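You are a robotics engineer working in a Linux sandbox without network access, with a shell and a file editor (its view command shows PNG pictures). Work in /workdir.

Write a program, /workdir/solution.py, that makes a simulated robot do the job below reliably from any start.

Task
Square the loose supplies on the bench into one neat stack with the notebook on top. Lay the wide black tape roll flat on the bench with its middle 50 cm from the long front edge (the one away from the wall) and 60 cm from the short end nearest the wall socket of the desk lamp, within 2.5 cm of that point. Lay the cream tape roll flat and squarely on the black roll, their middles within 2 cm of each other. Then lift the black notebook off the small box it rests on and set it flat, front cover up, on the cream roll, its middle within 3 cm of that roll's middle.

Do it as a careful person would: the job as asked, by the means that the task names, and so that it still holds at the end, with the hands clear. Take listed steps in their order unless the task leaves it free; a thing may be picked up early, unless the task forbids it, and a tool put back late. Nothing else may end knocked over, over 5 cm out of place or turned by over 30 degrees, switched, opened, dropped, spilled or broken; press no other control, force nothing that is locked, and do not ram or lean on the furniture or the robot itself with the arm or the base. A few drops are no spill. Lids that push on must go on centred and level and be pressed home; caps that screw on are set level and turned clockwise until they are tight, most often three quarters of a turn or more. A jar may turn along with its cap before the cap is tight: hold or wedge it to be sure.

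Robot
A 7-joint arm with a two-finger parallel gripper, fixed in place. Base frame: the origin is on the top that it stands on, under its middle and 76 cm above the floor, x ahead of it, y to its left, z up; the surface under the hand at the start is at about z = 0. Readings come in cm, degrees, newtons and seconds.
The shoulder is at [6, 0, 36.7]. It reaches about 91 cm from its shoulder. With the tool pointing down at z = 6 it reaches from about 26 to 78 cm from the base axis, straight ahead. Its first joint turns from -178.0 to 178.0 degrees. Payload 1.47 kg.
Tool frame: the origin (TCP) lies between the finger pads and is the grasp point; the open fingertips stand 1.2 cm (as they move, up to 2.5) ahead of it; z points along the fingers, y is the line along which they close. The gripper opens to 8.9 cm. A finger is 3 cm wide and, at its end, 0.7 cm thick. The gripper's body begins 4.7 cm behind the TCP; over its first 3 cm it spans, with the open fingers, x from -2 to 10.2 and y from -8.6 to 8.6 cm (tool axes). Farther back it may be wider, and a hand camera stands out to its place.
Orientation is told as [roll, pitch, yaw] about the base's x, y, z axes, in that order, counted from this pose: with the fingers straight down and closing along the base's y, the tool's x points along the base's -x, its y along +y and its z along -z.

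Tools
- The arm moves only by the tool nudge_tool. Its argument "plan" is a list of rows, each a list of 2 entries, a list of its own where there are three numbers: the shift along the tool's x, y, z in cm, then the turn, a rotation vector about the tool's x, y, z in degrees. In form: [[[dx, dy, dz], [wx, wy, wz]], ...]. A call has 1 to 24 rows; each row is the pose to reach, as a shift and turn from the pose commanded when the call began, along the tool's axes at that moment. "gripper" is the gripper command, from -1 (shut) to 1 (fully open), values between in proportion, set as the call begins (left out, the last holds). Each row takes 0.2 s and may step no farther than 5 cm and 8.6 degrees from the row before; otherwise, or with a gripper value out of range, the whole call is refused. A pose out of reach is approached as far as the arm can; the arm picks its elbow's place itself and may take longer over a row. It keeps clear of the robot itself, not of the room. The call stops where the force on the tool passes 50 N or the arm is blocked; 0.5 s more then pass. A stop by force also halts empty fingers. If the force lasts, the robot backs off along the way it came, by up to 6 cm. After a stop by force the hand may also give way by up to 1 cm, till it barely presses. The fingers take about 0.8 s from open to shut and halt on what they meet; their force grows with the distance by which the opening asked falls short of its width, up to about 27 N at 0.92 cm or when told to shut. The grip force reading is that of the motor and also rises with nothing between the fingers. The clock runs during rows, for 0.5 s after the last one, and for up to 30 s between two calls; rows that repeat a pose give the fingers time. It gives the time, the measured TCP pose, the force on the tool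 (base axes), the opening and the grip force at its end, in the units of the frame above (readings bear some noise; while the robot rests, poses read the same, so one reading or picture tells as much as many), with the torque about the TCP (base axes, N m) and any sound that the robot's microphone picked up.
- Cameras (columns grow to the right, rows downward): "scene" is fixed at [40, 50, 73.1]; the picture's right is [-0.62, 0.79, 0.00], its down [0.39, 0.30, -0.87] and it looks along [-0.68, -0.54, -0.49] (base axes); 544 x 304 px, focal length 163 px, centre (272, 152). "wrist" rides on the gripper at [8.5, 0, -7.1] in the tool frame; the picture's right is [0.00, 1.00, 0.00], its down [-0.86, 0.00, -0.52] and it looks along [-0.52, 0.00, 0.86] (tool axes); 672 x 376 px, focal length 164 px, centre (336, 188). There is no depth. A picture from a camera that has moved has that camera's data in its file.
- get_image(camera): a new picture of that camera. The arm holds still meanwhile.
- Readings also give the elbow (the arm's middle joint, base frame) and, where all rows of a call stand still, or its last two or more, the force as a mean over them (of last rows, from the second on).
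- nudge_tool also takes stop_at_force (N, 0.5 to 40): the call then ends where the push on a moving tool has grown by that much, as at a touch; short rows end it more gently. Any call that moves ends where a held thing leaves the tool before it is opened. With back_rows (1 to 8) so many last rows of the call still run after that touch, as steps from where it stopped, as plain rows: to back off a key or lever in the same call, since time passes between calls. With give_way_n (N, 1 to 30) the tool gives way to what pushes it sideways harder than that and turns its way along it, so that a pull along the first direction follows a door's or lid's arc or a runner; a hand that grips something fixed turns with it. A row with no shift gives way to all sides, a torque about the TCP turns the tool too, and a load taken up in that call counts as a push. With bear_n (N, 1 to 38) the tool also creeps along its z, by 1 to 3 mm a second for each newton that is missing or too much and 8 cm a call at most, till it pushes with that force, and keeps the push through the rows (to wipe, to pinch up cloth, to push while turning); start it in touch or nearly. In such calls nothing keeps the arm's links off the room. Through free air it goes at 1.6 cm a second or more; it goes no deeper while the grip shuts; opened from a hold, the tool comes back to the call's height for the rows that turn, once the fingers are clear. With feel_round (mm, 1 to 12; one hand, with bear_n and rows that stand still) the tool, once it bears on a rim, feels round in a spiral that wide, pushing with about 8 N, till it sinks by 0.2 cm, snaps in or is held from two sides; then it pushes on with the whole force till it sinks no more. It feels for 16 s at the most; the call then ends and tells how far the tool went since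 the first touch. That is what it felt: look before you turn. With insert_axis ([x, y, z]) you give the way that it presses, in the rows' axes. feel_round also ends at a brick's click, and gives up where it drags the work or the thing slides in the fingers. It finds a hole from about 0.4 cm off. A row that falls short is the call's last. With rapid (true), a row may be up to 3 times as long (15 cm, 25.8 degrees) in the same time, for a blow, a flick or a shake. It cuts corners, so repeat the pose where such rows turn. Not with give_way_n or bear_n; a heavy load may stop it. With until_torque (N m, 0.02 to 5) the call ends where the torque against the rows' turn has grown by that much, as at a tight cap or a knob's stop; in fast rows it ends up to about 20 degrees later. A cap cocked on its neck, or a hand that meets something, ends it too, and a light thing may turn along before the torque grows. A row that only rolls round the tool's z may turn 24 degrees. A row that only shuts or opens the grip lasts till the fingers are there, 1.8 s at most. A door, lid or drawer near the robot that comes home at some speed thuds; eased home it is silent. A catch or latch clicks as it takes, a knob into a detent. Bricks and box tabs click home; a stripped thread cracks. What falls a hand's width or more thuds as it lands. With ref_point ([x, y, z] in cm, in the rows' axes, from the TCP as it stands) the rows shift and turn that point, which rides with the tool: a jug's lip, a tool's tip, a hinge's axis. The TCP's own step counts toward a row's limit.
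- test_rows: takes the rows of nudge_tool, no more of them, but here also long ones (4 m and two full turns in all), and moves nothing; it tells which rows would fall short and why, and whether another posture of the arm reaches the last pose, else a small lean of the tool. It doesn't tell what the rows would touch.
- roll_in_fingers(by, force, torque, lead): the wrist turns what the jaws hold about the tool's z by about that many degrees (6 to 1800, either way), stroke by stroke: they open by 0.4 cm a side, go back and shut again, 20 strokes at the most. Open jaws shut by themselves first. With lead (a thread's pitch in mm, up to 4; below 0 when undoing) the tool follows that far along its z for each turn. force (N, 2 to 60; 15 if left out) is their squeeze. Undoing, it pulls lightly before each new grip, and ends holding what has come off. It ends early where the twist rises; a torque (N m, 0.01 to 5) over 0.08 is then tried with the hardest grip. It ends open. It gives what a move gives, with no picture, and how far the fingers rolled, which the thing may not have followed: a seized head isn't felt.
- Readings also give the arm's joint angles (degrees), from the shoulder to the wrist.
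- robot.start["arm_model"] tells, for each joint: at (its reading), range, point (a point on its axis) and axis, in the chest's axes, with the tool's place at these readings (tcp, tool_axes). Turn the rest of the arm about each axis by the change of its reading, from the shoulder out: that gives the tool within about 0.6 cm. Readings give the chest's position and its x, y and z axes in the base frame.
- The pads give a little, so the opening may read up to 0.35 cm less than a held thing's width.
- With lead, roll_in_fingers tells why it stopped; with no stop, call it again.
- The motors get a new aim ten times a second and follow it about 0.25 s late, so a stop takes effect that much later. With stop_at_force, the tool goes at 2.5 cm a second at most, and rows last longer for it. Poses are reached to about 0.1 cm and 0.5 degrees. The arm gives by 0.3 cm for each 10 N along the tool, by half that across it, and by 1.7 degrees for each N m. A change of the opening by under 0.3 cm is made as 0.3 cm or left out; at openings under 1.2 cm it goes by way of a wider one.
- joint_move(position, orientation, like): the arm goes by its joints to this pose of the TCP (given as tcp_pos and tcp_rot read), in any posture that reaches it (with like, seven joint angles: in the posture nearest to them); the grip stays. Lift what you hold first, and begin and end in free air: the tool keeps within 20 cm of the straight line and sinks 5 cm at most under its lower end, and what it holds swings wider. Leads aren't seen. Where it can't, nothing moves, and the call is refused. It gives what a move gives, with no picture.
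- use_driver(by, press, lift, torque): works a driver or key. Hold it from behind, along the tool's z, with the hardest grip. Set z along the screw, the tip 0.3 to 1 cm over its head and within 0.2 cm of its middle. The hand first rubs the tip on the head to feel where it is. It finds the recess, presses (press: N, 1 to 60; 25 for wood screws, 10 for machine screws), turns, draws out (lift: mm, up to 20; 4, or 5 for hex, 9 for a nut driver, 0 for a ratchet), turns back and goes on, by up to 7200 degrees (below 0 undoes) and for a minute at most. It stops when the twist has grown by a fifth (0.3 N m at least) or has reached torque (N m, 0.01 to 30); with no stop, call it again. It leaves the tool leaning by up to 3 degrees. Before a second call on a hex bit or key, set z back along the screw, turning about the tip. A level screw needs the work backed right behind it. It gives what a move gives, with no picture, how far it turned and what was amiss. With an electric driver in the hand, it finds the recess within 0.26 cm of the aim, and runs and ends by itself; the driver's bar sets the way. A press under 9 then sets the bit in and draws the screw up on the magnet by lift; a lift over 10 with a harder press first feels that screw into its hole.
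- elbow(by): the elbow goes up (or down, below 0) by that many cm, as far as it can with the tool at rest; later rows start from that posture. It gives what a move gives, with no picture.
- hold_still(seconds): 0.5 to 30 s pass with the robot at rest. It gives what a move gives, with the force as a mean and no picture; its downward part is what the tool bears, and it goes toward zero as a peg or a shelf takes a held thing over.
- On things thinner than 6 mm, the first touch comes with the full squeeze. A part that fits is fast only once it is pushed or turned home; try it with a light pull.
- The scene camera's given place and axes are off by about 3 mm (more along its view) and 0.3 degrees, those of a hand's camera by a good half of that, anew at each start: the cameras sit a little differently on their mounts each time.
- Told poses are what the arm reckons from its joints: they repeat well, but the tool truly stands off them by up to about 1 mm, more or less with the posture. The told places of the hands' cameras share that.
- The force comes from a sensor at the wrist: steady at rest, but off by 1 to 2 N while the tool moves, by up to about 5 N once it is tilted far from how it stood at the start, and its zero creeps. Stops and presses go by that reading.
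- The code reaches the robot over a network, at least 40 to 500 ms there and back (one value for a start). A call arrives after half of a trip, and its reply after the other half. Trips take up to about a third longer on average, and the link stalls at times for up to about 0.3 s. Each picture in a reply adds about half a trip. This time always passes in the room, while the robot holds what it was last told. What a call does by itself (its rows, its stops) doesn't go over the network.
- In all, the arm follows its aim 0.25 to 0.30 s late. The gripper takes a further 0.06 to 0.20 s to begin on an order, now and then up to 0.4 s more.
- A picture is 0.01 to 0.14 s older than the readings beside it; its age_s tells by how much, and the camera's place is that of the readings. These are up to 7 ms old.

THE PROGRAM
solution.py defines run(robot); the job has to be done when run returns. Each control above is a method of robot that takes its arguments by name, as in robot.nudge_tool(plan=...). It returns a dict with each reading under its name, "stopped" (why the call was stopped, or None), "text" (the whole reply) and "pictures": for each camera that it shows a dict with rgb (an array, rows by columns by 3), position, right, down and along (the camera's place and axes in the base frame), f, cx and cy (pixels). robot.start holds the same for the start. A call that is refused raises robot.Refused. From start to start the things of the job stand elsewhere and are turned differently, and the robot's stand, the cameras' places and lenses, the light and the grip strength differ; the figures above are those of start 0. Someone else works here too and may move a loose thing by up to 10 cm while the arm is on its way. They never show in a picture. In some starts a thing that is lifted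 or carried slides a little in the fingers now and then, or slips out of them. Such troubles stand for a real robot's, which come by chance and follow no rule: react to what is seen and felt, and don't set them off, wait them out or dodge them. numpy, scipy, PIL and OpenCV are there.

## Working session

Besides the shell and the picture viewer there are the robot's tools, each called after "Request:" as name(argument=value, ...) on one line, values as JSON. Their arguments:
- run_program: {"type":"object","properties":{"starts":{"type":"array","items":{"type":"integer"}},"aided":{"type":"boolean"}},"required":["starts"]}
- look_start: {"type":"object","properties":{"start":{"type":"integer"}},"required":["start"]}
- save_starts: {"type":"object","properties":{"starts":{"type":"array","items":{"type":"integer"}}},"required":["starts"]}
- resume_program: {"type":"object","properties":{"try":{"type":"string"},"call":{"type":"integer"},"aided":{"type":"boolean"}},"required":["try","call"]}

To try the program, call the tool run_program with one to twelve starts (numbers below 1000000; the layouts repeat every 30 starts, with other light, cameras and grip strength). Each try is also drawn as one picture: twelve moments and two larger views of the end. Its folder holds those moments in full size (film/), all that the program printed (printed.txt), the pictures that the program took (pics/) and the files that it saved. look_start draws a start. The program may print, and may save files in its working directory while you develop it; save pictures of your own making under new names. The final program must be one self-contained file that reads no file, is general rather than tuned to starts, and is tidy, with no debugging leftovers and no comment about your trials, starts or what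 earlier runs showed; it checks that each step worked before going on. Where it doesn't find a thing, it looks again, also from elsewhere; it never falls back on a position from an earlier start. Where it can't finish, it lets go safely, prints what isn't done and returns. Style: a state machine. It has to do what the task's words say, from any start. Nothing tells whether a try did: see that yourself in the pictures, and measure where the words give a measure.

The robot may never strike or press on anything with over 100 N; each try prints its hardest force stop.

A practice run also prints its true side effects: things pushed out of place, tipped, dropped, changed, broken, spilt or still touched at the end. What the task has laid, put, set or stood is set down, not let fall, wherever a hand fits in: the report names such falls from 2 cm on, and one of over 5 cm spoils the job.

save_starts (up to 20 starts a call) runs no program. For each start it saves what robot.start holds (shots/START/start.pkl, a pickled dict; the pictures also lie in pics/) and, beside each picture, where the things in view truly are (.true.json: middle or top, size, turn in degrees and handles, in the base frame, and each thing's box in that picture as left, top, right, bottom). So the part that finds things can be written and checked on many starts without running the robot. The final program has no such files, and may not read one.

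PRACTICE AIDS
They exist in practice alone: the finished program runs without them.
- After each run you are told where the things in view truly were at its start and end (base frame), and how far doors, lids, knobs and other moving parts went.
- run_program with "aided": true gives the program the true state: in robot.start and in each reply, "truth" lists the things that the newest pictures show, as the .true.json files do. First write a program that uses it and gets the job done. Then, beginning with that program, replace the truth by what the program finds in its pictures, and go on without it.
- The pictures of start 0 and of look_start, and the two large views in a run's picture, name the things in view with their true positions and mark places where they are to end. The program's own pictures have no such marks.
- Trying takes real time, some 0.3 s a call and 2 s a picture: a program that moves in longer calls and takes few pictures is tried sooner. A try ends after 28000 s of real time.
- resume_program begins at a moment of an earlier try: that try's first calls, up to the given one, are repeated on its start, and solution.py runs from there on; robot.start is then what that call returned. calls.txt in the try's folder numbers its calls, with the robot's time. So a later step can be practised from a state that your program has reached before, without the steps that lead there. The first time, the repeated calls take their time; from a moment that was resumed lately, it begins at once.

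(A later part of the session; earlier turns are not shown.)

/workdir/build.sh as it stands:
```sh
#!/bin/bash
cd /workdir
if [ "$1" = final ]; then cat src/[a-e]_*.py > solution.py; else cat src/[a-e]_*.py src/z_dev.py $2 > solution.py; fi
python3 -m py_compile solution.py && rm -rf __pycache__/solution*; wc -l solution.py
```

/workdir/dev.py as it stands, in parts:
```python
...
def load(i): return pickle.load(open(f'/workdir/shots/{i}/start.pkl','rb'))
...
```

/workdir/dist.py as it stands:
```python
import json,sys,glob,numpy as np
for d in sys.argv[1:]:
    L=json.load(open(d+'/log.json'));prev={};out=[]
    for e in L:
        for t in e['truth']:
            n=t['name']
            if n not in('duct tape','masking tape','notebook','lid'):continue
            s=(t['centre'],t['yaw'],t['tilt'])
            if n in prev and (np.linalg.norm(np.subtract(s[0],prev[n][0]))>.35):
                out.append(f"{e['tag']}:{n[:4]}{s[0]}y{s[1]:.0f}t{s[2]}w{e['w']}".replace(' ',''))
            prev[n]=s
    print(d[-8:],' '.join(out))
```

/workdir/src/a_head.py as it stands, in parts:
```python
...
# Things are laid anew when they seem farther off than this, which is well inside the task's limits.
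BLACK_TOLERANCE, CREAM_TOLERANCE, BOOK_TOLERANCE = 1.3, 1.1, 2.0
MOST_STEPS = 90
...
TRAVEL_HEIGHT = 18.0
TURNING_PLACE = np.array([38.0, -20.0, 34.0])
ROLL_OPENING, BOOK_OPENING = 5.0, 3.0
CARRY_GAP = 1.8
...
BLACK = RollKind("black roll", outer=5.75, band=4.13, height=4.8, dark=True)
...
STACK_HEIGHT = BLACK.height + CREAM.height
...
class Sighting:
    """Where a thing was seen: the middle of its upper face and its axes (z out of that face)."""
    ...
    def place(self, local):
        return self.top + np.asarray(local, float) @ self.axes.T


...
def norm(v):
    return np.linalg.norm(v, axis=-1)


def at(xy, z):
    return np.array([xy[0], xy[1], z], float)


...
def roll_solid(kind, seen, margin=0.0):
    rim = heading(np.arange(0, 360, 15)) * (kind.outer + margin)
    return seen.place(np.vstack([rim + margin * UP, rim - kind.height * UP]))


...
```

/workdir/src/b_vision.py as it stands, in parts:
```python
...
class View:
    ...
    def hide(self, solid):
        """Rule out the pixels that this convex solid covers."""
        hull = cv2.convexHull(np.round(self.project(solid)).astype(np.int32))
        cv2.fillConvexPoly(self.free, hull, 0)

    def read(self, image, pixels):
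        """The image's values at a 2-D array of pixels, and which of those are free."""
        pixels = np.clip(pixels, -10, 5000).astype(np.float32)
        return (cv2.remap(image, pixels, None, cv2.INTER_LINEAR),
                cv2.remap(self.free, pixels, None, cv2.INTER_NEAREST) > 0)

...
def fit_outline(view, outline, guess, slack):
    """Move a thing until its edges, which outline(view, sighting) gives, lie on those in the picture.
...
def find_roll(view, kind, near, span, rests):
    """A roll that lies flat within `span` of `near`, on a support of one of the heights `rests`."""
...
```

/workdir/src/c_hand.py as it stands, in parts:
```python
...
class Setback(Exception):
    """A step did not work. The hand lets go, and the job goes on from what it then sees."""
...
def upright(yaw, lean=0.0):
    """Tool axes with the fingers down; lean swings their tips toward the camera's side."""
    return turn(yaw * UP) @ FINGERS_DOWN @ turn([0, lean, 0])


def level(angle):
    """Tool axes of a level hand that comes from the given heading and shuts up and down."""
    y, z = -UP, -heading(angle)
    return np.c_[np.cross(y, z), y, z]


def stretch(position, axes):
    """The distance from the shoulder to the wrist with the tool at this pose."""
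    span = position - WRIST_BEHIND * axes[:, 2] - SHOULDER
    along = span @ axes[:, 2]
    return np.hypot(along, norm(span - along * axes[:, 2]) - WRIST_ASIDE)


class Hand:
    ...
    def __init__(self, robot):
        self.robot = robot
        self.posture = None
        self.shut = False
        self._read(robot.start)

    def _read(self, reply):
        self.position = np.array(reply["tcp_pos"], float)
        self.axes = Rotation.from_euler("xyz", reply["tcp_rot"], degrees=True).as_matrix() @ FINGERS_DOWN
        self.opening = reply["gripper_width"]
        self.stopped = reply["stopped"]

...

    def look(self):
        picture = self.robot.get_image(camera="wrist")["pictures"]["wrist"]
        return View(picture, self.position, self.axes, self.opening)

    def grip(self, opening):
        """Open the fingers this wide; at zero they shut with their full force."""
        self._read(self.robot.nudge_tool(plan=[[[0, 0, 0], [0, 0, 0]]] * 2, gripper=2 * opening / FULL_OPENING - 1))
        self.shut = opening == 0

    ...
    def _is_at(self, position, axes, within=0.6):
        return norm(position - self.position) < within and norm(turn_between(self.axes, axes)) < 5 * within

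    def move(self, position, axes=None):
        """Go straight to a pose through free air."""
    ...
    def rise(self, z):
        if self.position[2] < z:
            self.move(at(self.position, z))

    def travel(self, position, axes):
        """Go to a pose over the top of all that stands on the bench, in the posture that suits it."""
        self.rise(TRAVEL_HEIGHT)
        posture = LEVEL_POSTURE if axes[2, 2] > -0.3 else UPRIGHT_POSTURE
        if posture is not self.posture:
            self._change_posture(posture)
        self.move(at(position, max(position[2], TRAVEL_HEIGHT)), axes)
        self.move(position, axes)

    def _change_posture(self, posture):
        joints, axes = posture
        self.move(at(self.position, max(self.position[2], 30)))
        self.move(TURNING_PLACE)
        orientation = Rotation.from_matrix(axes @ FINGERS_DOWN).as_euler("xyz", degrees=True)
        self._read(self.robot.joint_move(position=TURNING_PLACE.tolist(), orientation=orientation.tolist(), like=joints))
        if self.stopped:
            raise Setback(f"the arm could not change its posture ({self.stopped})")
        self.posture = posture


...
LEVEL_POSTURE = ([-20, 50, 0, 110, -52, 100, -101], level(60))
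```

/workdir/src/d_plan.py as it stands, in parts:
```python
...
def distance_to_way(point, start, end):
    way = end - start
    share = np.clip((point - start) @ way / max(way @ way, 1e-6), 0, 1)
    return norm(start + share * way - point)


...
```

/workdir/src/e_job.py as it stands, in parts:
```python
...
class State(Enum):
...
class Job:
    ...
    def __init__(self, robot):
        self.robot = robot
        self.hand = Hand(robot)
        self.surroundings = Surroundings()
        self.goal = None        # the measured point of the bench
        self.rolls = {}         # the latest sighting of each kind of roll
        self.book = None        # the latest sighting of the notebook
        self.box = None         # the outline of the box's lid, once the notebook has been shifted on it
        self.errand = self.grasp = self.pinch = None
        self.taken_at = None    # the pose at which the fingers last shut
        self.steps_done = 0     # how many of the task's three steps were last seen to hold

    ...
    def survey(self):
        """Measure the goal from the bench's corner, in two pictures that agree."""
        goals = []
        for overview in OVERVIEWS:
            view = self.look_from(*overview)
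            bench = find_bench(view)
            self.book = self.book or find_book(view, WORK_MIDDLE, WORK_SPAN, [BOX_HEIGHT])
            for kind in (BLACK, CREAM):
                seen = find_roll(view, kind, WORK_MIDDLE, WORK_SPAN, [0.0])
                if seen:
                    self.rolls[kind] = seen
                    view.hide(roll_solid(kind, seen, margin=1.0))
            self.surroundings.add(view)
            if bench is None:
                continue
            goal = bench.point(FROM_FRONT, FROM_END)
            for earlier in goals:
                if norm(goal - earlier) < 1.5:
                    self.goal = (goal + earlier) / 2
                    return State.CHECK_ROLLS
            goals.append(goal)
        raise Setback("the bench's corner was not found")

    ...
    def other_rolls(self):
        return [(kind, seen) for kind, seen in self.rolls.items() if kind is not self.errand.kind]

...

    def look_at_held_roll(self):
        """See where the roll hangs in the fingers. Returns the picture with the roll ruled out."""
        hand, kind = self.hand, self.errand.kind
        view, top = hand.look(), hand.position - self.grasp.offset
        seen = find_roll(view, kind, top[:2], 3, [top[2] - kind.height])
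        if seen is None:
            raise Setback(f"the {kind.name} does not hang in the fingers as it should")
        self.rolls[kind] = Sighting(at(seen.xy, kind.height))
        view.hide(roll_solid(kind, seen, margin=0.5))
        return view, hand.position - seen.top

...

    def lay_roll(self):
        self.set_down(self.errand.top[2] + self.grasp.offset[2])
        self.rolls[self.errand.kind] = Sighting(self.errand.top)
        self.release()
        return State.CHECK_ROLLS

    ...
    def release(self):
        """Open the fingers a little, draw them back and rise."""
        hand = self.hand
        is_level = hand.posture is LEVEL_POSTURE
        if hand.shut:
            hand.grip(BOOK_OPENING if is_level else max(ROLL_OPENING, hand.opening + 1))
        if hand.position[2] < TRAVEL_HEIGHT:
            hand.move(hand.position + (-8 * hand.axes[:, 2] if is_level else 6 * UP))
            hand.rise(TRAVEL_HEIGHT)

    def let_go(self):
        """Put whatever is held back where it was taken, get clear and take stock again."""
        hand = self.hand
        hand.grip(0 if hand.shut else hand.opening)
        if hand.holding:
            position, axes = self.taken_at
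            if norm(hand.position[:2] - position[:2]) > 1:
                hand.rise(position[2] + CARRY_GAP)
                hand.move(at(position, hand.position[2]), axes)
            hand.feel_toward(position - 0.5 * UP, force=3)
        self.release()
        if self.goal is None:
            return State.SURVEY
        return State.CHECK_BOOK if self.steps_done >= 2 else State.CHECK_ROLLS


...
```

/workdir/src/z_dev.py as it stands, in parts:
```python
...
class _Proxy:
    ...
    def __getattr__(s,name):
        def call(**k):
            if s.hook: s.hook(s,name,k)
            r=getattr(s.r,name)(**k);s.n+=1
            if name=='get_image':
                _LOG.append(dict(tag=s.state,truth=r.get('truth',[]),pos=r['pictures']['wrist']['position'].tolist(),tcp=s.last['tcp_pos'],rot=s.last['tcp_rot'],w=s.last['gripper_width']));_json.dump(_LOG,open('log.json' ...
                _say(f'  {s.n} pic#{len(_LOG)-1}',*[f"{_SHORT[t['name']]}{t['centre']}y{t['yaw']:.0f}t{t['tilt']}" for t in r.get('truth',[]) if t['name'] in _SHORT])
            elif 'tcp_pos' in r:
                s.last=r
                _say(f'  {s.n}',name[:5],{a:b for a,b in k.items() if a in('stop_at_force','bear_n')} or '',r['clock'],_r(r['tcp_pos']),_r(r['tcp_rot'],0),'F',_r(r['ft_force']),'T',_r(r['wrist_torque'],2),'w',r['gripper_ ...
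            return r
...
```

```bash
cd /workdir; python3 - <<'EOF'
s=open('src/e_job.py').read()
a=s.index('    def look_at_held_roll');b=s.index('    def lay_roll')
s=s[:a]+'''    def check_hold(self):
        """See how the roll hangs in the fingers, and allow for a small slide. Returns the picture."""
        hand, kind = self.hand, self.errand.kind
        view, due = hand.look(), hand.position - self.grasp.offset
        seen = fit_outline(view, partial(roll_edges, kind), Sighting(due), (1, 1, 1, 10, 10, 0))
        if seen.quality < 0.6 or seen.tilt > 10 or norm(seen.top - due) > 1.4:
            raise Setback(f"the {kind.name} has slid in the fingers")
        if norm(seen.top - due) > 0.7:
            self.grasp.offset = hand.position - seen.top
        view.hide(roll_solid(kind, seen, margin=0.5))
        return view

    def carry_roll(self):
        """Carry the roll low over the bench until it hangs just above its place."""
        hand, kind, top = self.hand, self.errand.kind, self.errand.top
        start, stop = self.rolls[kind], top[:2]
        onto_black = top[2] >= STACK_HEIGHT
        if onto_black:
            stop = stop + (start.xy - stop) * min(1.0, 14 / norm(start.xy - stop))
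        floor = start.top[2] - kind.height
        for other, roll in self.other_rolls():
            if distance_to_way(roll.xy, start.xy, stop) < kind.outer + other.outer + 1.5:
                floor = max(floor, roll.top[2])
        hand.rise(floor + CARRY_GAP + kind.height + self.grasp.offset[2])
        self.check_hold()
        self.rolls[kind] = Sighting(at(stop, kind.height))
        hand.move(at(stop + self.grasp.offset[:2], hand.position[2]))
        self.refuge = self.rolls[kind].top + self.grasp.offset, hand.axes
        view = self.check_hold()
        if onto_black:
            hand.rise(top[2] + CARRY_GAP + self.grasp.offset[2])
            black = find_roll(self.check_hold(), BLACK, top[:2], 14, [0.0])
            if black and norm(black.xy - top[:2]) > 1.5:
                raise Setback("the black roll has been moved")
        hand.move(at(top[:2] + self.grasp.offset[:2], hand.position[2]))
        return State.LAY_ROLL

'''+s[b:]
s=s.replace('        view = self.check_hold()\n','        self.check_hold()\n')
s=s.replace('self.taken_at = None    # the pose at which the fingers last shut','self.refuge = None      # a pose at which the thing in the fingers can be set down safely')
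s=s.replace('self.taken_at','self.refuge')
s=s.replace('"""Put whatever is held back where it was taken, get clear and take stock again."""','"""Set down whatever is held, get clear and take stock again."""')
open('src/e_job.py','w').write(s)
EOF
./build.sh dev; python3 dist.py runs/008_start{2,4,12}; tail -75 runs/008_start2/trace.txt | cut -c1-170
```

```text
1059 solution.py
8_start2 CARRY_ROLL:duct[39.5,-34.9,4.0]y167t0w2.09 CHECK_ROLLS:duct[40.4,-35.5,2.4]y167t0w8.87 CARRY_ROLL:mask[53.9,-38.4,7.8]y-90t0w2.03 CHECK_ROLLS:mask[40.4,-35.8,6.1]y-90t0w8.87 CHECK_BOOK:note[12.7,-28.9,7.4]y-90t0w8.87 CHECK_BOOK:note[40.2,-35.8,8.0]y-34t0w8.87
8_start4 CARRY_ROLL:duct[49.4,-35.0,4.2]y-64t0w2.21 CHECK_ROLLS:duct[49.6,-35.3,2.4]y-64t0w8.83 CARRY_ROLL:mask[63.0,-38.3,7.8]y-91t1w1.95 CHECK_ROLLS:mask[49.4,-35.1,6.1]y-91t0w8.9 CHECK_BOOK:note[22.6,-28.9,7.4]y-90t0w8.9 CHECK_BOOK:note[49.3,-35.1,8.0]y-34t0w8.9
_start12 CARRY_ROLL:duct[49.8,-34.4,2.4]y-105t0w2.03 CHECK_ROLLS:duct[64.8,-19.7,2.4]y-105t0w8.88 CARRY_ROLL:duct[49.8,-34.4,3.9]y-103t1w2.08 CHECK_ROLLS:duct[50.1,-34.9,2.4]y-104t0w8.88 CARRY_ROLL:mask[61.5,-43.4,7.8]y-2t0w2.11 CHECK_ROLLS:mask[50.0,-34.8,6.1]y-2t0w8.88 CHECK_BOOK:note[22.7,-28.9,7.4]y-90t0w8.83 CHECK_BOOK:note[49.8,-34.7,8.0]y-34t0w8.88
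     find_roll cream roll ([53.71, -38.12, 9.06], 'yaw', 0.0, 'tilt', 0.0, 'q', 0.81)
     find_roll black roll None
  42 nudge  67.2 [38.1, -31.9, 9.4] [-0.0, 0.0, -150.0] F [0.2, 0.1, -0.7] T [0.04, 0.05, 0.0] w 2.03  
LAY_ROLL
  43 nudge {'stop_at_force': 3} 68.9 [38.1, -31.9, 7.6] [-0.0, -0.0, -150.0] F [-0.2, 0.0, -0.7] T [0.04, -0.01, 0.01] w 2.03 stopped in row 2: the force on the tool chan
  44 nudge {'stop_at_force': 3} 70.0 [38.1, -31.9, 7.6] [-0.0, -0.0, -150.0] F [-0.3, -0.4, 0.4] T [0.07, -0.07, -0.02] w 2.03 stopped in row 1: the force on the tool cha
  45 nudge  71.4 [38.1, -31.9, 7.6] [-0.0, -0.0, -150.0] F [-0.1, -0.1, 0.0] T [0.02, -0.01, -0.01] w 5.0  
  46 nudge  72.5 [38.1, -31.8, 13.6] [0.0, 0.0, -150.0] F [-0.4, -0.1, 0.0] T [0.03, -0.05, -0.01] w 5.0  
  47 nudge  73.5 [38.1, -31.9, 18.0] [-0.0, 0.0, -150.0] F [-0.4, -0.2, -0.1] T [0.03, -0.07, 0.0] w 5.0  
CHECK_ROLLS
  48 nudge  76.2 [35.8, -30.8, 24.2] [0.0, 15.0, 134.0] F [-0.3, 0.1, -0.3] T [0.0, -0.03, 0.01] w 5.0  
  49 nudge  77.8 [35.9, -30.8, 24.3] [0.0, 15.0, 134.0] F [0.0, 0.1, -0.4] T [-0.02, -0.01, 0.0] w 8.87  
  50 pic#10 B[40.4, -35.5, 2.4]y167t0 C[40.4, -35.8, 6.1]y-90t0 N[10.0, -30.0, 7.4]y-90t0
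     find_roll cream roll ([40.38, -35.78, 7.3], 'yaw', 0.0, 'tilt', 0.0, 'q', 1.0)
CHECK_BOOK
  51 nudge  80.8 [7.0, -24.5, 24.5] [-0.0, 15.0, 120.0] F [0.0, -0.1, -0.2] T [0.03, 0.01, 0.01] w 8.87  
  52 pic#11 B[40.4, -35.5, 2.4]y167t0 C[40.4, -35.8, 6.1]y-90t0 N[10.0, -30.0, 7.4]y-90t0
     find_book  ([10.12, -30.19, 7.43], 'yaw', -0.3, 'tilt', 0.0, 'q', 0.98)
PINCH_BOOK
  53 nudge  82.8 [7.0, -24.5, 30.0] [0.0, 15.0, 120.0] F [-0.2, -0.2, 0.1] T [0.04, -0.02, 0.01] w 8.87  
  54 nudge  85.8 [37.9, -20.1, 34.0] [0.0, 15.0, 120.0] F [-0.2, -0.1, 0.2] T [0.02, -0.01, 0.01] w 8.87  
  55 joint  89.8 [38.0, -20.0, 34.0] [-90.0, -0.0, -30.0] F [-0.2, -0.3, 1.5] T [0.23, -0.05, -0.05] w 8.87  
  56 nudge  92.3 [25.7, -23.3, 21.5] [-90.0, 0.0, -66.0] F [-0.3, -0.3, 1.5] T [0.1, -0.15, -0.09] w 8.87  
  57 pic#12 B[40.4, -35.5, 2.4]y167t0 C[40.4, -35.8, 6.1]y-90t0 N[10.0, -30.0, 7.4]y-90t0
     find_book  ([9.39, -30.6, 7.78], 'yaw', -0.3, 'tilt', 0.0, 'q', 0.94)
  58 nudge  94.4 [25.7, -23.3, 21.5] [-90.0, 0.0, -66.0] F [-0.2, -0.3, 1.4] T [0.1, -0.14, -0.09] w 3.01  
  59 nudge  95.7 [25.6, -23.4, 10.4] [-90.0, -0.0, -66.0] F [-0.2, -0.5, 1.5] T [0.12, -0.15, -0.11] w 3.01  
  60 nudge {'stop_at_force': 5} 97.5 [25.7, -23.3, 7.4] [-90.0, -0.0, -66.0] F [-0.2, -0.7, 1.2] T [0.1, -0.12, -0.16] w 3.01  
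  61 nudge {'stop_at_force': 2.5} 100.1 [21.2, -25.3, 7.6] [-90.0, -0.0, -66.0] F [-0.2, -0.4, 1.5] T [0.11, -0.15, -0.11] w 3.01  
  62 nudge  101.6 [21.2, -25.3, 7.5] [-90.0, 0.0, -66.0] F [-0.2, -0.4, 1.5] T [0.13, -0.13, -0.09] w 1.31  
DRAW_BOOK
  63 nudge  102.4 [21.3, -25.3, 8.2] [-90.0, -0.0, -66.0] F [0.3, -0.6, -1.0] T [0.27, -0.53, -0.14] w 1.28  
  64 nudge  103.5 [23.9, -24.1, 8.3] [-90.0, -0.0, -66.0] F [-0.3, -0.7, -1.6] T [0.26, -0.51, -0.13] w 1.28  
  65 nudge {'stop_at_force': 3} 104.8 [23.9, -24.2, 7.4] [-90.0, -0.0, -66.0] F [0.3, -0.7, -0.4] T [0.22, -0.38, -0.13] w 1.28 stopped in row 1: the force on the tool ch
  66 nudge {'stop_at_force': 3} 105.9 [24.0, -24.2, 7.4] [-91.0, -0.0, -66.0] F [0.4, 0.1, 0.5] T [0.17, -0.29, -0.09] w 1.28 stopped in row 1: the force on the tool chan
  67 nudge  107.3 [24.0, -24.2, 7.4] [-90.0, -0.0, -66.0] F [-0.1, -0.1, 1.3] T [0.11, -0.13, -0.06] w 2.95  
  68 nudge  109.2 [31.2, -21.1, 7.4] [-90.0, -0.0, -66.0] F [-0.1, -0.5, 1.4] T [0.11, -0.15, -0.12] w 2.95  
  69 nudge  111.2 [31.2, -21.0, 18.0] [-90.0, -0.0, -66.0] F [-0.1, -0.3, 1.4] T [0.11, -0.15, -0.1] w 2.95  
CHECK_BOOK
  70 nudge  112.7 [31.2, -21.0, 30.0] [-90.0, 0.0, -66.0] F [-0.2, -0.6, 1.2] T [0.09, -0.12, -0.13] w 2.95  
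  71 nudge  113.7 [38.0, -20.0, 34.0] [-90.0, 0.0, -66.0] F [-0.2, -0.1, 1.2] T [0.09, -0.1, -0.07] w 2.95  
  72 joint  115.9 [38.0, -20.0, 34.0] [0.0, 0.0, -90.0] F [0.2, -0.2, 0.1] T [0.03, 0.03, -0.01] w 2.95  
  73 nudge  121.0 [9.5, -23.5, 24.4] [0.0, 15.0, 120.0] F [0.1, -0.2, 0.5] T [0.05, 0.04, 0.01] w 2.95  
  74 nudge  122.7 [9.6, -23.5, 24.4] [0.0, 15.0, 120.0] F [0.2, -0.2, 0.6] T [0.06, 0.05, 0.01] w 8.87  
  75 pic#13 B[40.4, -35.5, 2.4]y167t0 C[40.4, -35.8, 6.1]y-90t0 N[12.7, -28.9, 7.4]y-90t0
     find_book  ([12.63, -29.13, 7.45], 'yaw', -0.7, 'tilt', 0.0, 'q', 0.96)
PINCH_BOOK
  76 nudge  124.7 [9.5, -23.4, 30.0] [0.0, 15.0, 120.0] F [0.1, -0.2, 0.1] T [0.03, 0.02, 0.0] w 8.87  
  77 nudge  127.7 [38.0, -20.2, 34.0] [0.0, 15.0, 120.0] F [0.0, -0.1, 0.2] T [0.03, 0.01, 0.01] w 8.87  
  78 joint  130.8 [37.9, -20.0, 34.0] [-90.0, -0.0, -30.0] F [0.0, -0.2, 1.3] T [0.21, -0.03, -0.05] w 8.87  
  79 nudge  132.4 [28.2, -22.4, 21.5] [-90.0, -0.0, -67.0] F [0.0, -0.1, 1.5] T [0.11, -0.16, -0.09] w 8.87  
  80 pic#14 B[40.4, -35.5, 2.4]y167t0 C[40.4, -35.8, 6.1]y-90t0 N[12.7, -28.9, 7.4]y-90t0
     find_book  ([12.08, -29.31, 7.86], 'yaw', -0.5, 'tilt', 0.0, 'q', 0.92)
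  81 nudge  134.6 [28.2, -22.4, 21.5] [-90.0, -0.0, -67.0] F [-0.2, -0.5, 1.3] T [0.1, -0.13, -0.11] w 2.95  
  82 nudge  136.6 [28.3, -22.4, 10.4] [-90.0, -0.0, -67.0] F [0.2, 0.0, 1.6] T [0.12, -0.17, -0.07] w 2.95  
  83 nudge {'stop_at_force': 5} 138.4 [28.2, -22.4, 7.5] [-90.0, -0.0, -67.0] F [-0.1, -0.2, 1.5] T [0.11, -0.15, -0.07] w 2.95  
  84 nudge {'stop_at_force': 2.5} 142.1 [21.3, -25.3, 7.5] [-90.0, -0.0, -67.0] F [-0.4, -0.3, 1.4] T [0.12, -0.15, -0.08] w 2.95  
  85 nudge  143.8 [21.4, -25.3, 7.4] [-90.0, -0.0, -67.0] F [-0.2, -0.3, 1.3] T [0.17, -0.09, -0.08] w 1.31  
CARRY_BOOK
  86 nudge  144.8 [21.3, -25.3, 10.4] [-90.0, -0.0, -67.0] F [-0.2, -0.6, -1.7] T [0.22, -0.43, -0.14] w 1.28  
  87 nudge  148.4 [42.1, -26.5, 10.3] [-90.0, 0.0, -10.0] F [-0.4, -0.2, -1.7] T [0.54, -0.02, 0.01] w 1.28  
LAY_BOOK
  88 nudge {'stop_at_force': 3} 150.4 [42.1, -26.5, 8.0] [-90.0, 0.0, -10.0] F [-0.1, 0.2, -0.8] T [0.44, -0.07, 0.03] w 1.28 stopped in row 2: the force on the tool chan
  89 nudge {'stop_at_force': 3} 151.5 [42.0, -26.6, 8.0] [-90.0, 0.0, -10.0] F [0.0, -0.2, -0.3] T [0.25, -0.05, -0.05] w 1.28 stopped in row 1: the force on the tool cha
  90 nudge  153.0 [42.0, -26.6, 8.0] [-90.0, 0.0, -10.0] F [-0.1, -0.6, 1.4] T [0.24, 0.04, -0.04] w 2.95  
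  91 nudge  154.2 [43.4, -18.7, 7.9] [-90.0, 0.0, -10.0] F [0.1, -0.1, 1.3] T [0.22, 0.04, -0.05] w 2.95  
  92 nudge  155.5 [43.3, -18.6, 18.0] [-90.0, 1.0, -10.0] F [0.2, -0.3, 1.2] T [0.21, 0.04, -0.08] w 2.95  
CHECK_BOOK
  93 nudge  156.9 [43.4, -18.6, 30.0] [-90.0, 0.0, -10.0] F [-0.3, -0.3, 1.3] T [0.22, 0.04, 0.0] w 2.95  
  94 nudge  157.9 [37.9, -20.0, 34.0] [-90.0, 0.0, -10.0] F [-0.1, -0.3, 1.6] T [0.27, 0.04, -0.04] w 2.95  
  95 joint  160.2 [38.0, -20.1, 34.0] [0.0, -0.0, -90.0] F [0.1, 0.2, 0.2] T [-0.02, 0.01, 0.0] w 2.95  
  96 nudge  164.5 [36.0, -31.1, 25.6] [-0.0, 15.0, 134.0] F [-0.3, 0.2, 0.2] T [-0.02, -0.03, 0.01] w 2.95  
  97 nudge  166.1 [36.0, -31.1, 25.6] [-0.0, 15.0, 134.0] F [-0.2, -0.2, 0.3] T [0.04, -0.01, 0.02] w 8.87  
  98 pic#15 B[40.4, -35.5, 2.4]y167t0 C[40.5, -35.9, 6.1]y-90t0 N[40.2, -35.8, 8.0]y-34t0 L[10.0, -30.0, 5.9]y0t0
     find_book  ([40.38, -35.86, 7.95], 'yaw', 56.0, 'tilt', 0.0, 'q', 1.0)
```

Request:
run_program(starts=[1,30,33,35,36,37,38,39,40,41,43,44], aided=true)

```text
start 1: the program ran to its end; ended at 183 s after 103 calls; force stops 0; side effects: none; picture: runs/009_start1/film.png
truly, at the start (base frame, cm): duct tape middle [48.3, -25.7, 2.4], turned -96.0 degrees; lab bench top [-15.0, -27.5, 0.0], turned -90.0 degrees; masking tape middle [55.0, -40.0, 1.3], turned -90.0 degrees; notebook middle [5.0, -30.0, 7.4], turned -90.0 degrees; ballast pot middle [-13.0, -45.0, 4.3], turned 180.0 degrees; cap middle [-12.0, -59.0, 12.9], turned 180.0 degrees
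truly, at the end (base frame, cm): lab bench top [-15.0, -27.5, 0.0], turned -90.0 degrees; notebook middle [34.6, -35.1, 8.0], turned -34.0 degrees; lid middle [5.0, -30.0, 5.9], turned 0.0 degrees; spares box middle [5.0, -30.0, 3.0], turned 0.0 degrees
The stack is made.
18 steps 182.2 s goal [35.23, -34.89]

start 30: the program ran to its end; ended at 204 s after 103 calls; force stops 0; side effects: none; picture: runs/009_start30/film.png
truly, at the start (base frame, cm): duct tape middle [56.2, -23.1, 2.4], turned 88.0 degrees; masking tape middle [60.0, -40.0, 1.3], turned -90.0 degrees; notebook middle [10.0, -30.0, 7.4], turned -90.0 degrees; cap middle [-7.0, -59.0, 12.9], turned 180.0 degrees; ballast pot middle [-8.0, -45.0, 4.3], turned 180.0 degrees; lab bottle middle [-7.0, -59.0, 6.8], turned 180.0 degrees; lab beaker middle [-18.5, -44.0, 4.8], turned 180.0 degrees; bench scale middle [-14.0, -24.0, 0.9], turned 180.0 degrees
truly, at the end (base frame, cm): lab bench top [-10.0, -27.5, 0.0], turned -90.0 degrees; notebook middle [39.3, -34.8, 8.0], turned -34.0 degrees; lid middle [10.0, -30.0, 5.9], turned 0.0 degrees; spares box middle [10.0, -30.0, 3.0], turned 0.0 degrees
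The stack is made.
18 steps 202.9 s goal [39.69, -35.23]

start 33: the program ran to its end; ended at 167 s after 102 calls; force stops 0; side effects: none; picture: runs/009_start33/film.png
truly, at the start (base frame, cm): duct tape middle [59.9, -26.1, 2.4], turned -87.0 degrees; lab bench top [-5.0, -27.5, 0.0], turned -90.0 degrees; masking tape middle [65.0, -40.0, 1.3], turned -90.0 degrees; notebook middle [15.0, -30.0, 7.4], turned -90.0 degrees; ballast pot middle [-3.0, -45.0, 4.3], turned 180.0 degrees
truly, at the end (base frame, cm): lab bench top [-5.0, -27.5, 0.0], turned -90.0 degrees; notebook middle [44.5, -35.3, 8.0], turned -32.0 degrees; lid middle [15.0, -30.0, 5.9], turned 0.0 degrees; spares box middle [15.0, -30.0, 3.0], turned 0.0 degrees
truly, parts that move: desk lamp switch slides from 0 (shut) to 2 (open) mm: -0 at the start, -0 to -0 on the way, -0 at the end; bench scale tare button slides from 0 (shut) to 2 (open) mm: -0 at the start, -0 to -0 on the way, -0 at the end
The stack is made.
18 steps 166.4 s goal [44.31, -35.51]

start 35: the program ran to its end; ended at 209 s after 121 calls; force stops 0; side effects: none; picture: runs/009_start35/film.png
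truly, at the start (base frame, cm): duct tape middle [61.2, -16.8, 2.4], turned -10.0 degrees; lab bench top [-5.0, -27.5, 0.0], turned -90.0 degrees; masking tape middle [65.0, -40.0, 1.3], turned -90.0 degrees; notebook middle [15.0, -30.0, 7.4], turned -90.0 degrees; cube bin middle [88.0, -26.0, 6.3], turned 180.0 degrees
truly, at the end (base frame, cm): lab bench top [-5.0, -27.5, 0.0], turned -90.0 degrees; notebook middle [44.2, -35.4, 8.0], turned -34.0 degrees; lid middle [15.0, -30.0, 5.9], turned 0.0 degrees; spares box middle [15.0, -30.0, 3.0], turned 0.0 degrees
GRASP_ROLL: the fingers did not shut on the cream roll as they should
The stack is made.
21 steps 208.8 s goal [44.3, -35.19]

start 36: the program ran to its end; ended at 191 s after 106 calls; force stops 0; side effects: none; picture: runs/009_start36/film.png
truly, at the start (base frame, cm): duct tape middle [59.3, -7.9, 2.4], turned 83.0 degrees; lab bench top [-5.0, -27.5, 0.0], turned -90.0 degrees; masking tape middle [65.0, -40.0, 1.3], turned -90.0 degrees; notebook middle [15.0, -30.0, 7.4], turned -90.0 degrees; ballast pot middle [-3.0, -45.0, 4.3], turned 180.0 degrees
truly, at the end (base frame, cm): lab bench top [-5.0, -27.5, 0.0], turned -90.0 degrees; notebook middle [44.0, -34.6, 8.0], turned -34.0 degrees; lid middle [15.0, -30.0, 5.9], turned 0.0 degrees; spares box middle [15.0, -30.0, 3.0], turned 0.0 degrees
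The stack is made.
19 steps 190.8 s goal [44.4, -35.14]

start 37: the program ran to its end; ended at 172 s after 101 calls; force stops 0; side effects: none; picture: runs/009_start37/film.png
truly, at the start (base frame, cm): duct tape middle [61.1, -23.9, 2.4], turned -29.0 degrees; masking tape middle [65.0, -40.0, 1.3], turned -90.0 degrees; notebook middle [15.0, -30.0, 7.4], turned -90.0 degrees; spares box middle [15.0, -30.0, 3.0], turned 0.0 degrees; cap middle [-2.0, -59.0, 12.9], turned 180.0 degrees; ballast pot middle [-3.0, -45.0, 4.3], turned 180.0 degrees; lab bottle middle [-2.0, -59.0, 6.8], turned 180.0 degrees
truly, at the end (base frame, cm): duct tape middle [45.3, -35.0, 2.4], turned -30.0 degrees; notebook middle [44.8, -34.6, 8.0], turned -34.0 degrees; lid middle [15.0, -30.0, 5.9], turned 0.0 degrees; spares box middle [15.0, -30.0, 3.0], turned 0.0 degrees
The stack is made.
18 steps 172.1 s goal [45.38, -34.97]

start 38: the program ran to its end; ended at 197 s after 109 calls; force stops 0; side effects: none; picture: runs/009_start38/film.png
truly, at the start (base frame, cm): duct tape middle [59.5, -14.3, 2.4], turned -25.0 degrees; lab bench top [-5.0, -27.5, 0.0], turned -90.0 degrees; masking tape middle [62.6, -44.9, 1.3], turned 89.0 degrees; notebook middle [15.0, -30.0, 7.4], turned -90.0 degrees
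truly, at the end (base frame, cm): lab bench top [-5.0, -27.5, 0.0], turned -90.0 degrees; notebook middle [43.9, -35.1, 8.0], turned -34.0 degrees; lid middle [15.0, -30.0, 5.9], turned 0.0 degrees; spares box middle [15.0, -30.0, 3.0], turned 0.0 degrees
truly, parts that move: bench scale tare button slides from 0 (shut) to 2 (open) mm: -0 at the start, -0 to -0 on the way, -0 at the end
The stack is made.
19 steps 196.6 s goal [44.54, -35.13]

start 39: the program ran to its end; ended at 167 s after 102 calls; force stops 0; side effects: none; picture: runs/009_start39/film.png
truly, at the start (base frame, cm): duct tape middle [57.6, -17.5, 2.4], turned 176.0 degrees; lab bench top [-10.0, -27.5, 0.0], turned -90.0 degrees; masking tape middle [60.0, -40.0, 1.3], turned -90.0 degrees; notebook middle [10.0, -30.0, 7.4], turned -90.0 degrees
truly, at the end (base frame, cm): lab bench top [-10.0, -27.5, 0.0], turned -90.0 degrees; notebook middle [38.9, -35.0, 8.0], turned -35.0 degrees; lid middle [10.0, -30.0, 5.9], turned 0.0 degrees; spares box middle [10.0, -30.0, 3.0], turned 0.0 degrees
The stack is made.
18 steps 166.9 s goal [39.67, -34.84]

start 40: the program ran to its end; ended at 161 s after 109 calls; force stops 0; side effects: none; picture: runs/009_start40/film.png
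truly, at the start (base frame, cm): duct tape middle [58.2, -23.0, 2.4], turned 126.0 degrees; lab bench top [-5.0, -27.5, 0.0], turned -90.0 degrees; masking tape middle [65.0, -40.0, 1.3], turned -90.0 degrees; notebook middle [15.0, -30.0, 7.4], turned -90.0 degrees
truly, at the end (base frame, cm): lab bench top [-5.0, -27.5, 0.0], turned -90.0 degrees; notebook middle [44.0, -35.2, 8.0], turned -34.0 degrees; lid middle [15.0, -30.0, 5.9], turned 0.0 degrees; spares box middle [15.0, -30.0, 3.0], turned 0.0 degrees
truly, parts that move: bench scale tare button slides from 0 (shut) to 2 (open) mm: -0 at the start, -0 to -0 on the way, -0 at the end
PINCH_BOOK: it found no way there; nothing moved
CHECK_BOOK: it found no way there; nothing moved
The stack is made.
23 steps 160.7 s goal [44.49, -35.07]

start 41: the program ran to its end; ended at 194 s after 108 calls; force stops 0; side effects: none; picture: runs/009_start41/film.png
truly, at the start (base frame, cm): duct tape middle [66.5, -8.5, 2.4], turned -148.0 degrees; lab bench top [0.0, -27.5, 0.0], turned -90.0 degrees; masking tape middle [70.0, -40.0, 1.3], turned -90.0 degrees; notebook middle [20.0, -30.0, 7.4], turned -90.0 degrees; ballast pot middle [2.0, -45.0, 4.3], turned 180.0 degrees; cap middle [3.0, -59.0, 12.9], turned 180.0 degrees; bench scale middle [-4.0, -24.0, 0.9], turned 180.0 degrees; lab beaker middle [-8.5, -44.0, 4.8], turned 180.0 degrees; lab bottle middle [3.0, -59.0, 6.8], turned 180.0 degrees
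truly, at the end (base frame, cm): lab bench top [0.0, -27.5, 0.0], turned -90.0 degrees; notebook middle [49.7, -35.0, 8.0], turned -33.0 degrees; lid middle [20.0, -30.0, 5.9], turned 0.0 degrees; spares box middle [20.0, -30.0, 3.0], turned 0.0 degrees
The stack is made.
19 steps 193.6 s goal [50.11, -35.15]

start 43: the program ran to its end; ended at 168 s after 102 calls; force stops 0; side effects: none; picture: runs/009_start43/film.png
truly, at the start (base frame, cm): duct tape middle [61.3, -14.8, 2.4], turned 75.0 degrees; lab bench top [-5.0, -27.5, 0.0], turned -90.0 degrees; masking tape middle [65.0, -40.0, 1.3], turned -90.0 degrees; notebook middle [15.0, -30.0, 7.4], turned -90.0 degrees
truly, at the end (base frame, cm): lab bench top [-5.0, -27.5, 0.0], turned -90.0 degrees; notebook middle [44.6, -34.5, 8.0], turned -34.0 degrees; lid middle [15.0, -30.0, 5.9], turned 0.0 degrees; spares box middle [15.0, -30.0, 3.0], turned 0.0 degrees
The stack is made.
18 steps 167.9 s goal [44.96, -34.59]

start 44: the program ran to its end; ended at 183 s after 105 calls; force stops 0; side effects: none; picture: runs/009_start44/film.png
truly, at the start (base frame, cm): duct tape middle [60.4, -8.9, 2.4], turned -130.0 degrees; lab bench top [-5.0, -27.5, 0.0], turned -90.0 degrees; masking tape middle [65.0, -40.0, 1.3], turned -90.0 degrees; notebook middle [15.0, -30.0, 7.4], turned -90.0 degrees
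truly, at the end (base frame, cm): lab bench top [-5.0, -27.5, 0.0], turned -90.0 degrees; notebook middle [44.5, -34.4, 8.0], turned -34.0 degrees; lid middle [15.0, -30.0, 5.9], turned 0.0 degrees; spares box middle [15.0, -30.0, 3.0], turned 0.0 degrees
truly, parts that move: bench scale tare button slides from 0 (shut) to 2 (open) mm: -0 at the start, -0 to -0 on the way, -0 at the end
The stack is made.
18 steps 182.3 s goal [44.73, -34.89]
```

```bash
cd /workdir; ls runs/009_start40; cat > judge.py <<'EOF'
import json,sys,glob,numpy as np,re
n=np.linalg.norm
for a in sys.argv[1:]:
  for d in sorted(glob.glob(f'runs/{a}_start*'),key=lambda d:int(d.split('start')[1])):
    L=json.load(open(d+'/log.json'));T={};first={};ev=[];prev={}
    for j,e in enumerate(L):
        for t in e['truth']:
            nm=t['name'];T[nm]=t;first.setdefault(nm,t)
            if nm in('duct tape','masking tape','notebook','lid'):
                if nm in prev and e['tag'] in('SURVEY','CHECK_ROLLS','GRASP_ROLL') and prev[nm][1] in('SURVEY','CHECK_ROLLS','GRASP_ROLL') and n(np.subtract(t['centre'],prev[nm][0]))>1: ev.append(f"{nm[:4]}moved{n(np.subtract(t['centre'],prev[nm][0])):.0f}#{j}")
                if t['tilt']>4: ev.append(f"{nm[:4]}tilt{t['tilt']}#{j}")
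                prev[nm]=(t['centre'],e['tag'])
    if not T: continue
    x0=5*round(first['notebook']['centre'][0]/5);c=lambda k:np.array(T[k]['centre'])
    B,C,N=c('duct tape'),c('masking tape'),c('notebook')
    eb,ec,en=n(B[:2]-[x0+30,-35]),n((C-B)[:2]),n((N-C)[:2])
    ok=eb<2.5 and ec<2 and en<3 and abs(N[2]-8)<.3 and abs(C[2]-6.1)<.2
    lid=n(c('lid')[:2]-[x0,-30]) if 'lid' in T else -1
    print(d[5:],'OK ' if ok else 'BAD',f'{eb:.1f} {ec:.1f} {en:.1f} lid{lid:.1f}',*ev[:8],open(d+'/trace.txt').read().count('!!'))
EOF
python3 judge.py 009; grep -n -B6 -A3 '!!' runs/009_start40/trace.txt runs/009_start35/trace.txt -h| cut -c1-200; grep -c . runs/009_start1/calls.txt
```

```text
calls.txt
film
film.png
log.json
pics
printed.txt
solution.py
trace.txt
009_start1 OK  0.2 0.2 0.4 lid0.0 0
009_start30 OK  0.4 0.3 0.3 lid0.0 0
009_start33 OK  0.9 0.3 0.4 lid0.0 0
009_start35 OK  0.6 0.4 0.2 lid0.0 maskmoved9#10 1
009_start36 OK  0.6 0.4 0.2 lid0.0 ductmoved7#4 0
009_start37 OK  0.3 0.2 0.4 lid0.0 0
009_start38 OK  0.6 0.3 0.3 lid0.0 ductmoved10#4 0
009_start39 OK  0.4 0.3 0.6 lid0.0 0
009_start40 OK  0.6 0.3 0.3 lid0.0 2
009_start41 OK  0.1 0.3 0.1 lid0.0 ductmoved7#4 0
009_start43 OK  0.6 0.2 0.3 lid0.0 0
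009_start44 OK  0.4 0.2 0.2 lid0.0 0
77-  53 nudge  74.4 [11.8, -24.6, 25.1] [-0.0, 15.0, 120.0] F [-0.1, -0.1, -0.2] T [0.03, -0.01, -0.02] w 8.84  
78-  54 pic#14 B[44.5, -35.3, 2.4]y124t0 C[44.3, -35.1, 6.1]y-92t0 N[15.0, -30.0, 7.4]y-90t0
79-     find_book  ([14.91, -30.19, 7.93], 'yaw', -0.3, 'tilt', 0.0, 'q', 0.98)
80-PINCH_BOOK
81-  55 nudge  76.2 [11.9, -24.6, 30.1] [0.0, 15.0, 120.0] F [-0.1, 0.1, 0.0] T [0.0, -0.01, -0.03] w 8.84  
82-  56 nudge  78.3 [37.9, -20.0, 34.0] [0.0, 15.0, 120.0] F [0.0, -0.2, 0.0] T [0.06, -0.01, -0.02] w 8.84  
83:  !! Refused('it found no way there; nothing moved')
84-LET_GO
85-  57 nudge  79.3 [38.0, -20.0, 34.0] [0.0, 15.0, 120.0] F [-0.1, -0.3, 0.1] T [0.07, -0.02, -0.02] w 8.84  
86-CHECK_BOOK
--
137-  98 nudge  147.1 [45.8, -25.8, 8.0] [-90.0, 0.0, -10.0] F [0.3, 0.0, 0.3] T [0.04, -0.05, -0.09] w 2.96  
138-  99 nudge  148.3 [47.2, -18.0, 8.0] [-90.0, 0.0, -10.0] F [0.6, -0.1, -0.1] T [0.01, -0.05, -0.14] w 2.96  
139-  100 nudge  149.5 [47.1, -17.9, 18.0] [-90.0, 0.0, -10.0] F [0.3, 0.3, 0.0] T [0.0, -0.04, -0.09] w 2.96  
140-CHECK_BOOK
141-  101 nudge  150.6 [47.2, -17.9, 30.0] [-90.0, 0.0, -10.0] F [0.4, -0.3, 0.1] T [0.02, -0.05, -0.11] w 2.96  
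142-  102 nudge  151.8 [38.0, -19.9, 33.9] [-90.0, 0.0, -10.0] F [0.8, -0.5, 0.0] T [-0.01, -0.05, -0.18] w 2.96  
143:  !! Refused('it found no way there; nothing moved')
144-LET_GO
145-  103 nudge  152.8 [38.0, -20.0, 33.9] [-90.0, 0.0, -10.0] F [0.9, -0.4, -0.2] T [-0.03, -0.04, -0.18] w 2.96  
146-CHECK_BOOK
--
52-  35 nudge  60.2 [61.4, -36.7, 9.3] [0.0, 0.0, -135.0] F [0.1, 0.0, -0.5] T [-0.01, 0.03, 0.0] w 8.88  
53-  36 nudge  61.8 [61.4, -36.7, 9.3] [0.0, 0.0, -135.0] F [0.3, 0.1, -0.3] T [-0.02, 0.05, 0.0] w 4.96  
54-  37 pic#9 B[44.4, -35.2, 2.4]y-11t0 C[65.0, -40.0, 1.3]y-90t0 N[15.0, -30.0, 7.4]y-90t0
55-     find_roll cream roll ([64.76, -40.13, 2.5], 'yaw', 0.0, 'tilt', 0.0, 'q', 0.99)
56-  38 nudge {'stop_at_force': 5} 65.6 [61.5, -36.8, 2.8] [0.0, 0.0, -135.0] F [-0.2, -0.1, -0.3] T [0.01, -0.02, 0.0] w 4.96  
57-  39 nudge  67.4 [61.5, -36.8, 2.8] [0.0, 0.0, -135.0] F [-0.1, 0.0, -0.3] T [0.0, -0.01, 0.0] w 0.0  
58:  !! Setback('the fingers did not shut on the cream roll as they should')
59-LET_GO
60-  40 nudge  68.6 [61.5, -36.8, 2.8] [0.0, 0.0, -135.0] F [-0.2, -0.1, -0.3] T [0.02, -0.02, 0.0] w 0.0  
61-  41 nudge  70.4 [61.5, -36.8, 2.8] [0.0, 0.0, -135.0] F [-0.2, -0.1, -0.2] T [0.01, -0.01, 0.0] w 5.01  
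103
```

```bash
cd /workdir; python3 - <<'EOF'
s=open('src/c_hand.py').read()
a=s.index('    def travel(')
s=s[:a]+'''    def travel(self, position, axes):
        """Go to a pose over the top of all that stands on the bench, turning the hand over where it has room."""
        self.rise(TRAVEL_HEIGHT)
        if is_level(axes) != is_level(self.axes):
            self.rise(TURNING_PLACE[2] - 6)
            stages = [upright(-90), level(60)]
            for stage in stages if is_level(axes) else reversed(stages):
                self.move(TURNING_PLACE, stage)
        self.move(at(position, max(position[2], TRAVEL_HEIGHT)), axes)
        self.move(position, axes)

    def take_working_posture(self):
        """Bring the elbow up and the wrist to where it can turn as the job needs."""
        self.rise(TURNING_PLACE[2] - 6)
        self.move(TURNING_PLACE)
        self._read(self.robot.joint_move(position=TURNING_PLACE.tolist(), orientation=[0, 0, -90], like=WORKING_POSTURE))
        if not self._is_at(TURNING_PLACE, upright(-90)):
            raise Setback(f"the arm did not get into its working posture ({self.stopped})")
'''
s=s.replace('''def stretch(''','''def is_level(axes):
    return axes[2, 2] > -0.5


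def stretch(''')
s=s.replace('        self.posture = None\n','')
s=s.replace('''    def look(self):''','''    def pause(self):
        self._read(self.robot.hold_still(seconds=0.5))

    def look(self):''')
open('src/c_hand.py','w').write(s)
s=open('src/e_job.py').read()
s=s.replace('''        is_level = hand.posture is LEVEL_POSTURE
''','''        sideways = is_level(hand.axes)
''').replace('if is_level else','if sideways else')
s=s.replace('        hand.grip(0 if hand.shut else hand.opening)\n','        hand.pause()\n')
s=s.replace('''        goals = []
''','''        self.hand.take_working_posture()
        goals = []
''')
open('src/e_job.py','w').write(s)
s=open('src/a_head.py').read()
s=s.replace('ROLL_OPENING,','WORKING_POSTURE = [-20, 10, 0, 110, 0, 70, -100]\nROLL_OPENING,').replace('= 1.3, 1.1, 2.0','= 1.1, 1.1, 2.0')
open('src/a_head.py','w').write(s)
s=open('src/z_dev.py').read()
s=s.replace("'w',r['gripper_width'],","'w',r['gripper_width'],'q',*np.round(r['joint angles']).astype(int),")
open('src/z_dev.py','w').write(s)
EOF
./build.sh dev
```

```text
1063 solution.py
```

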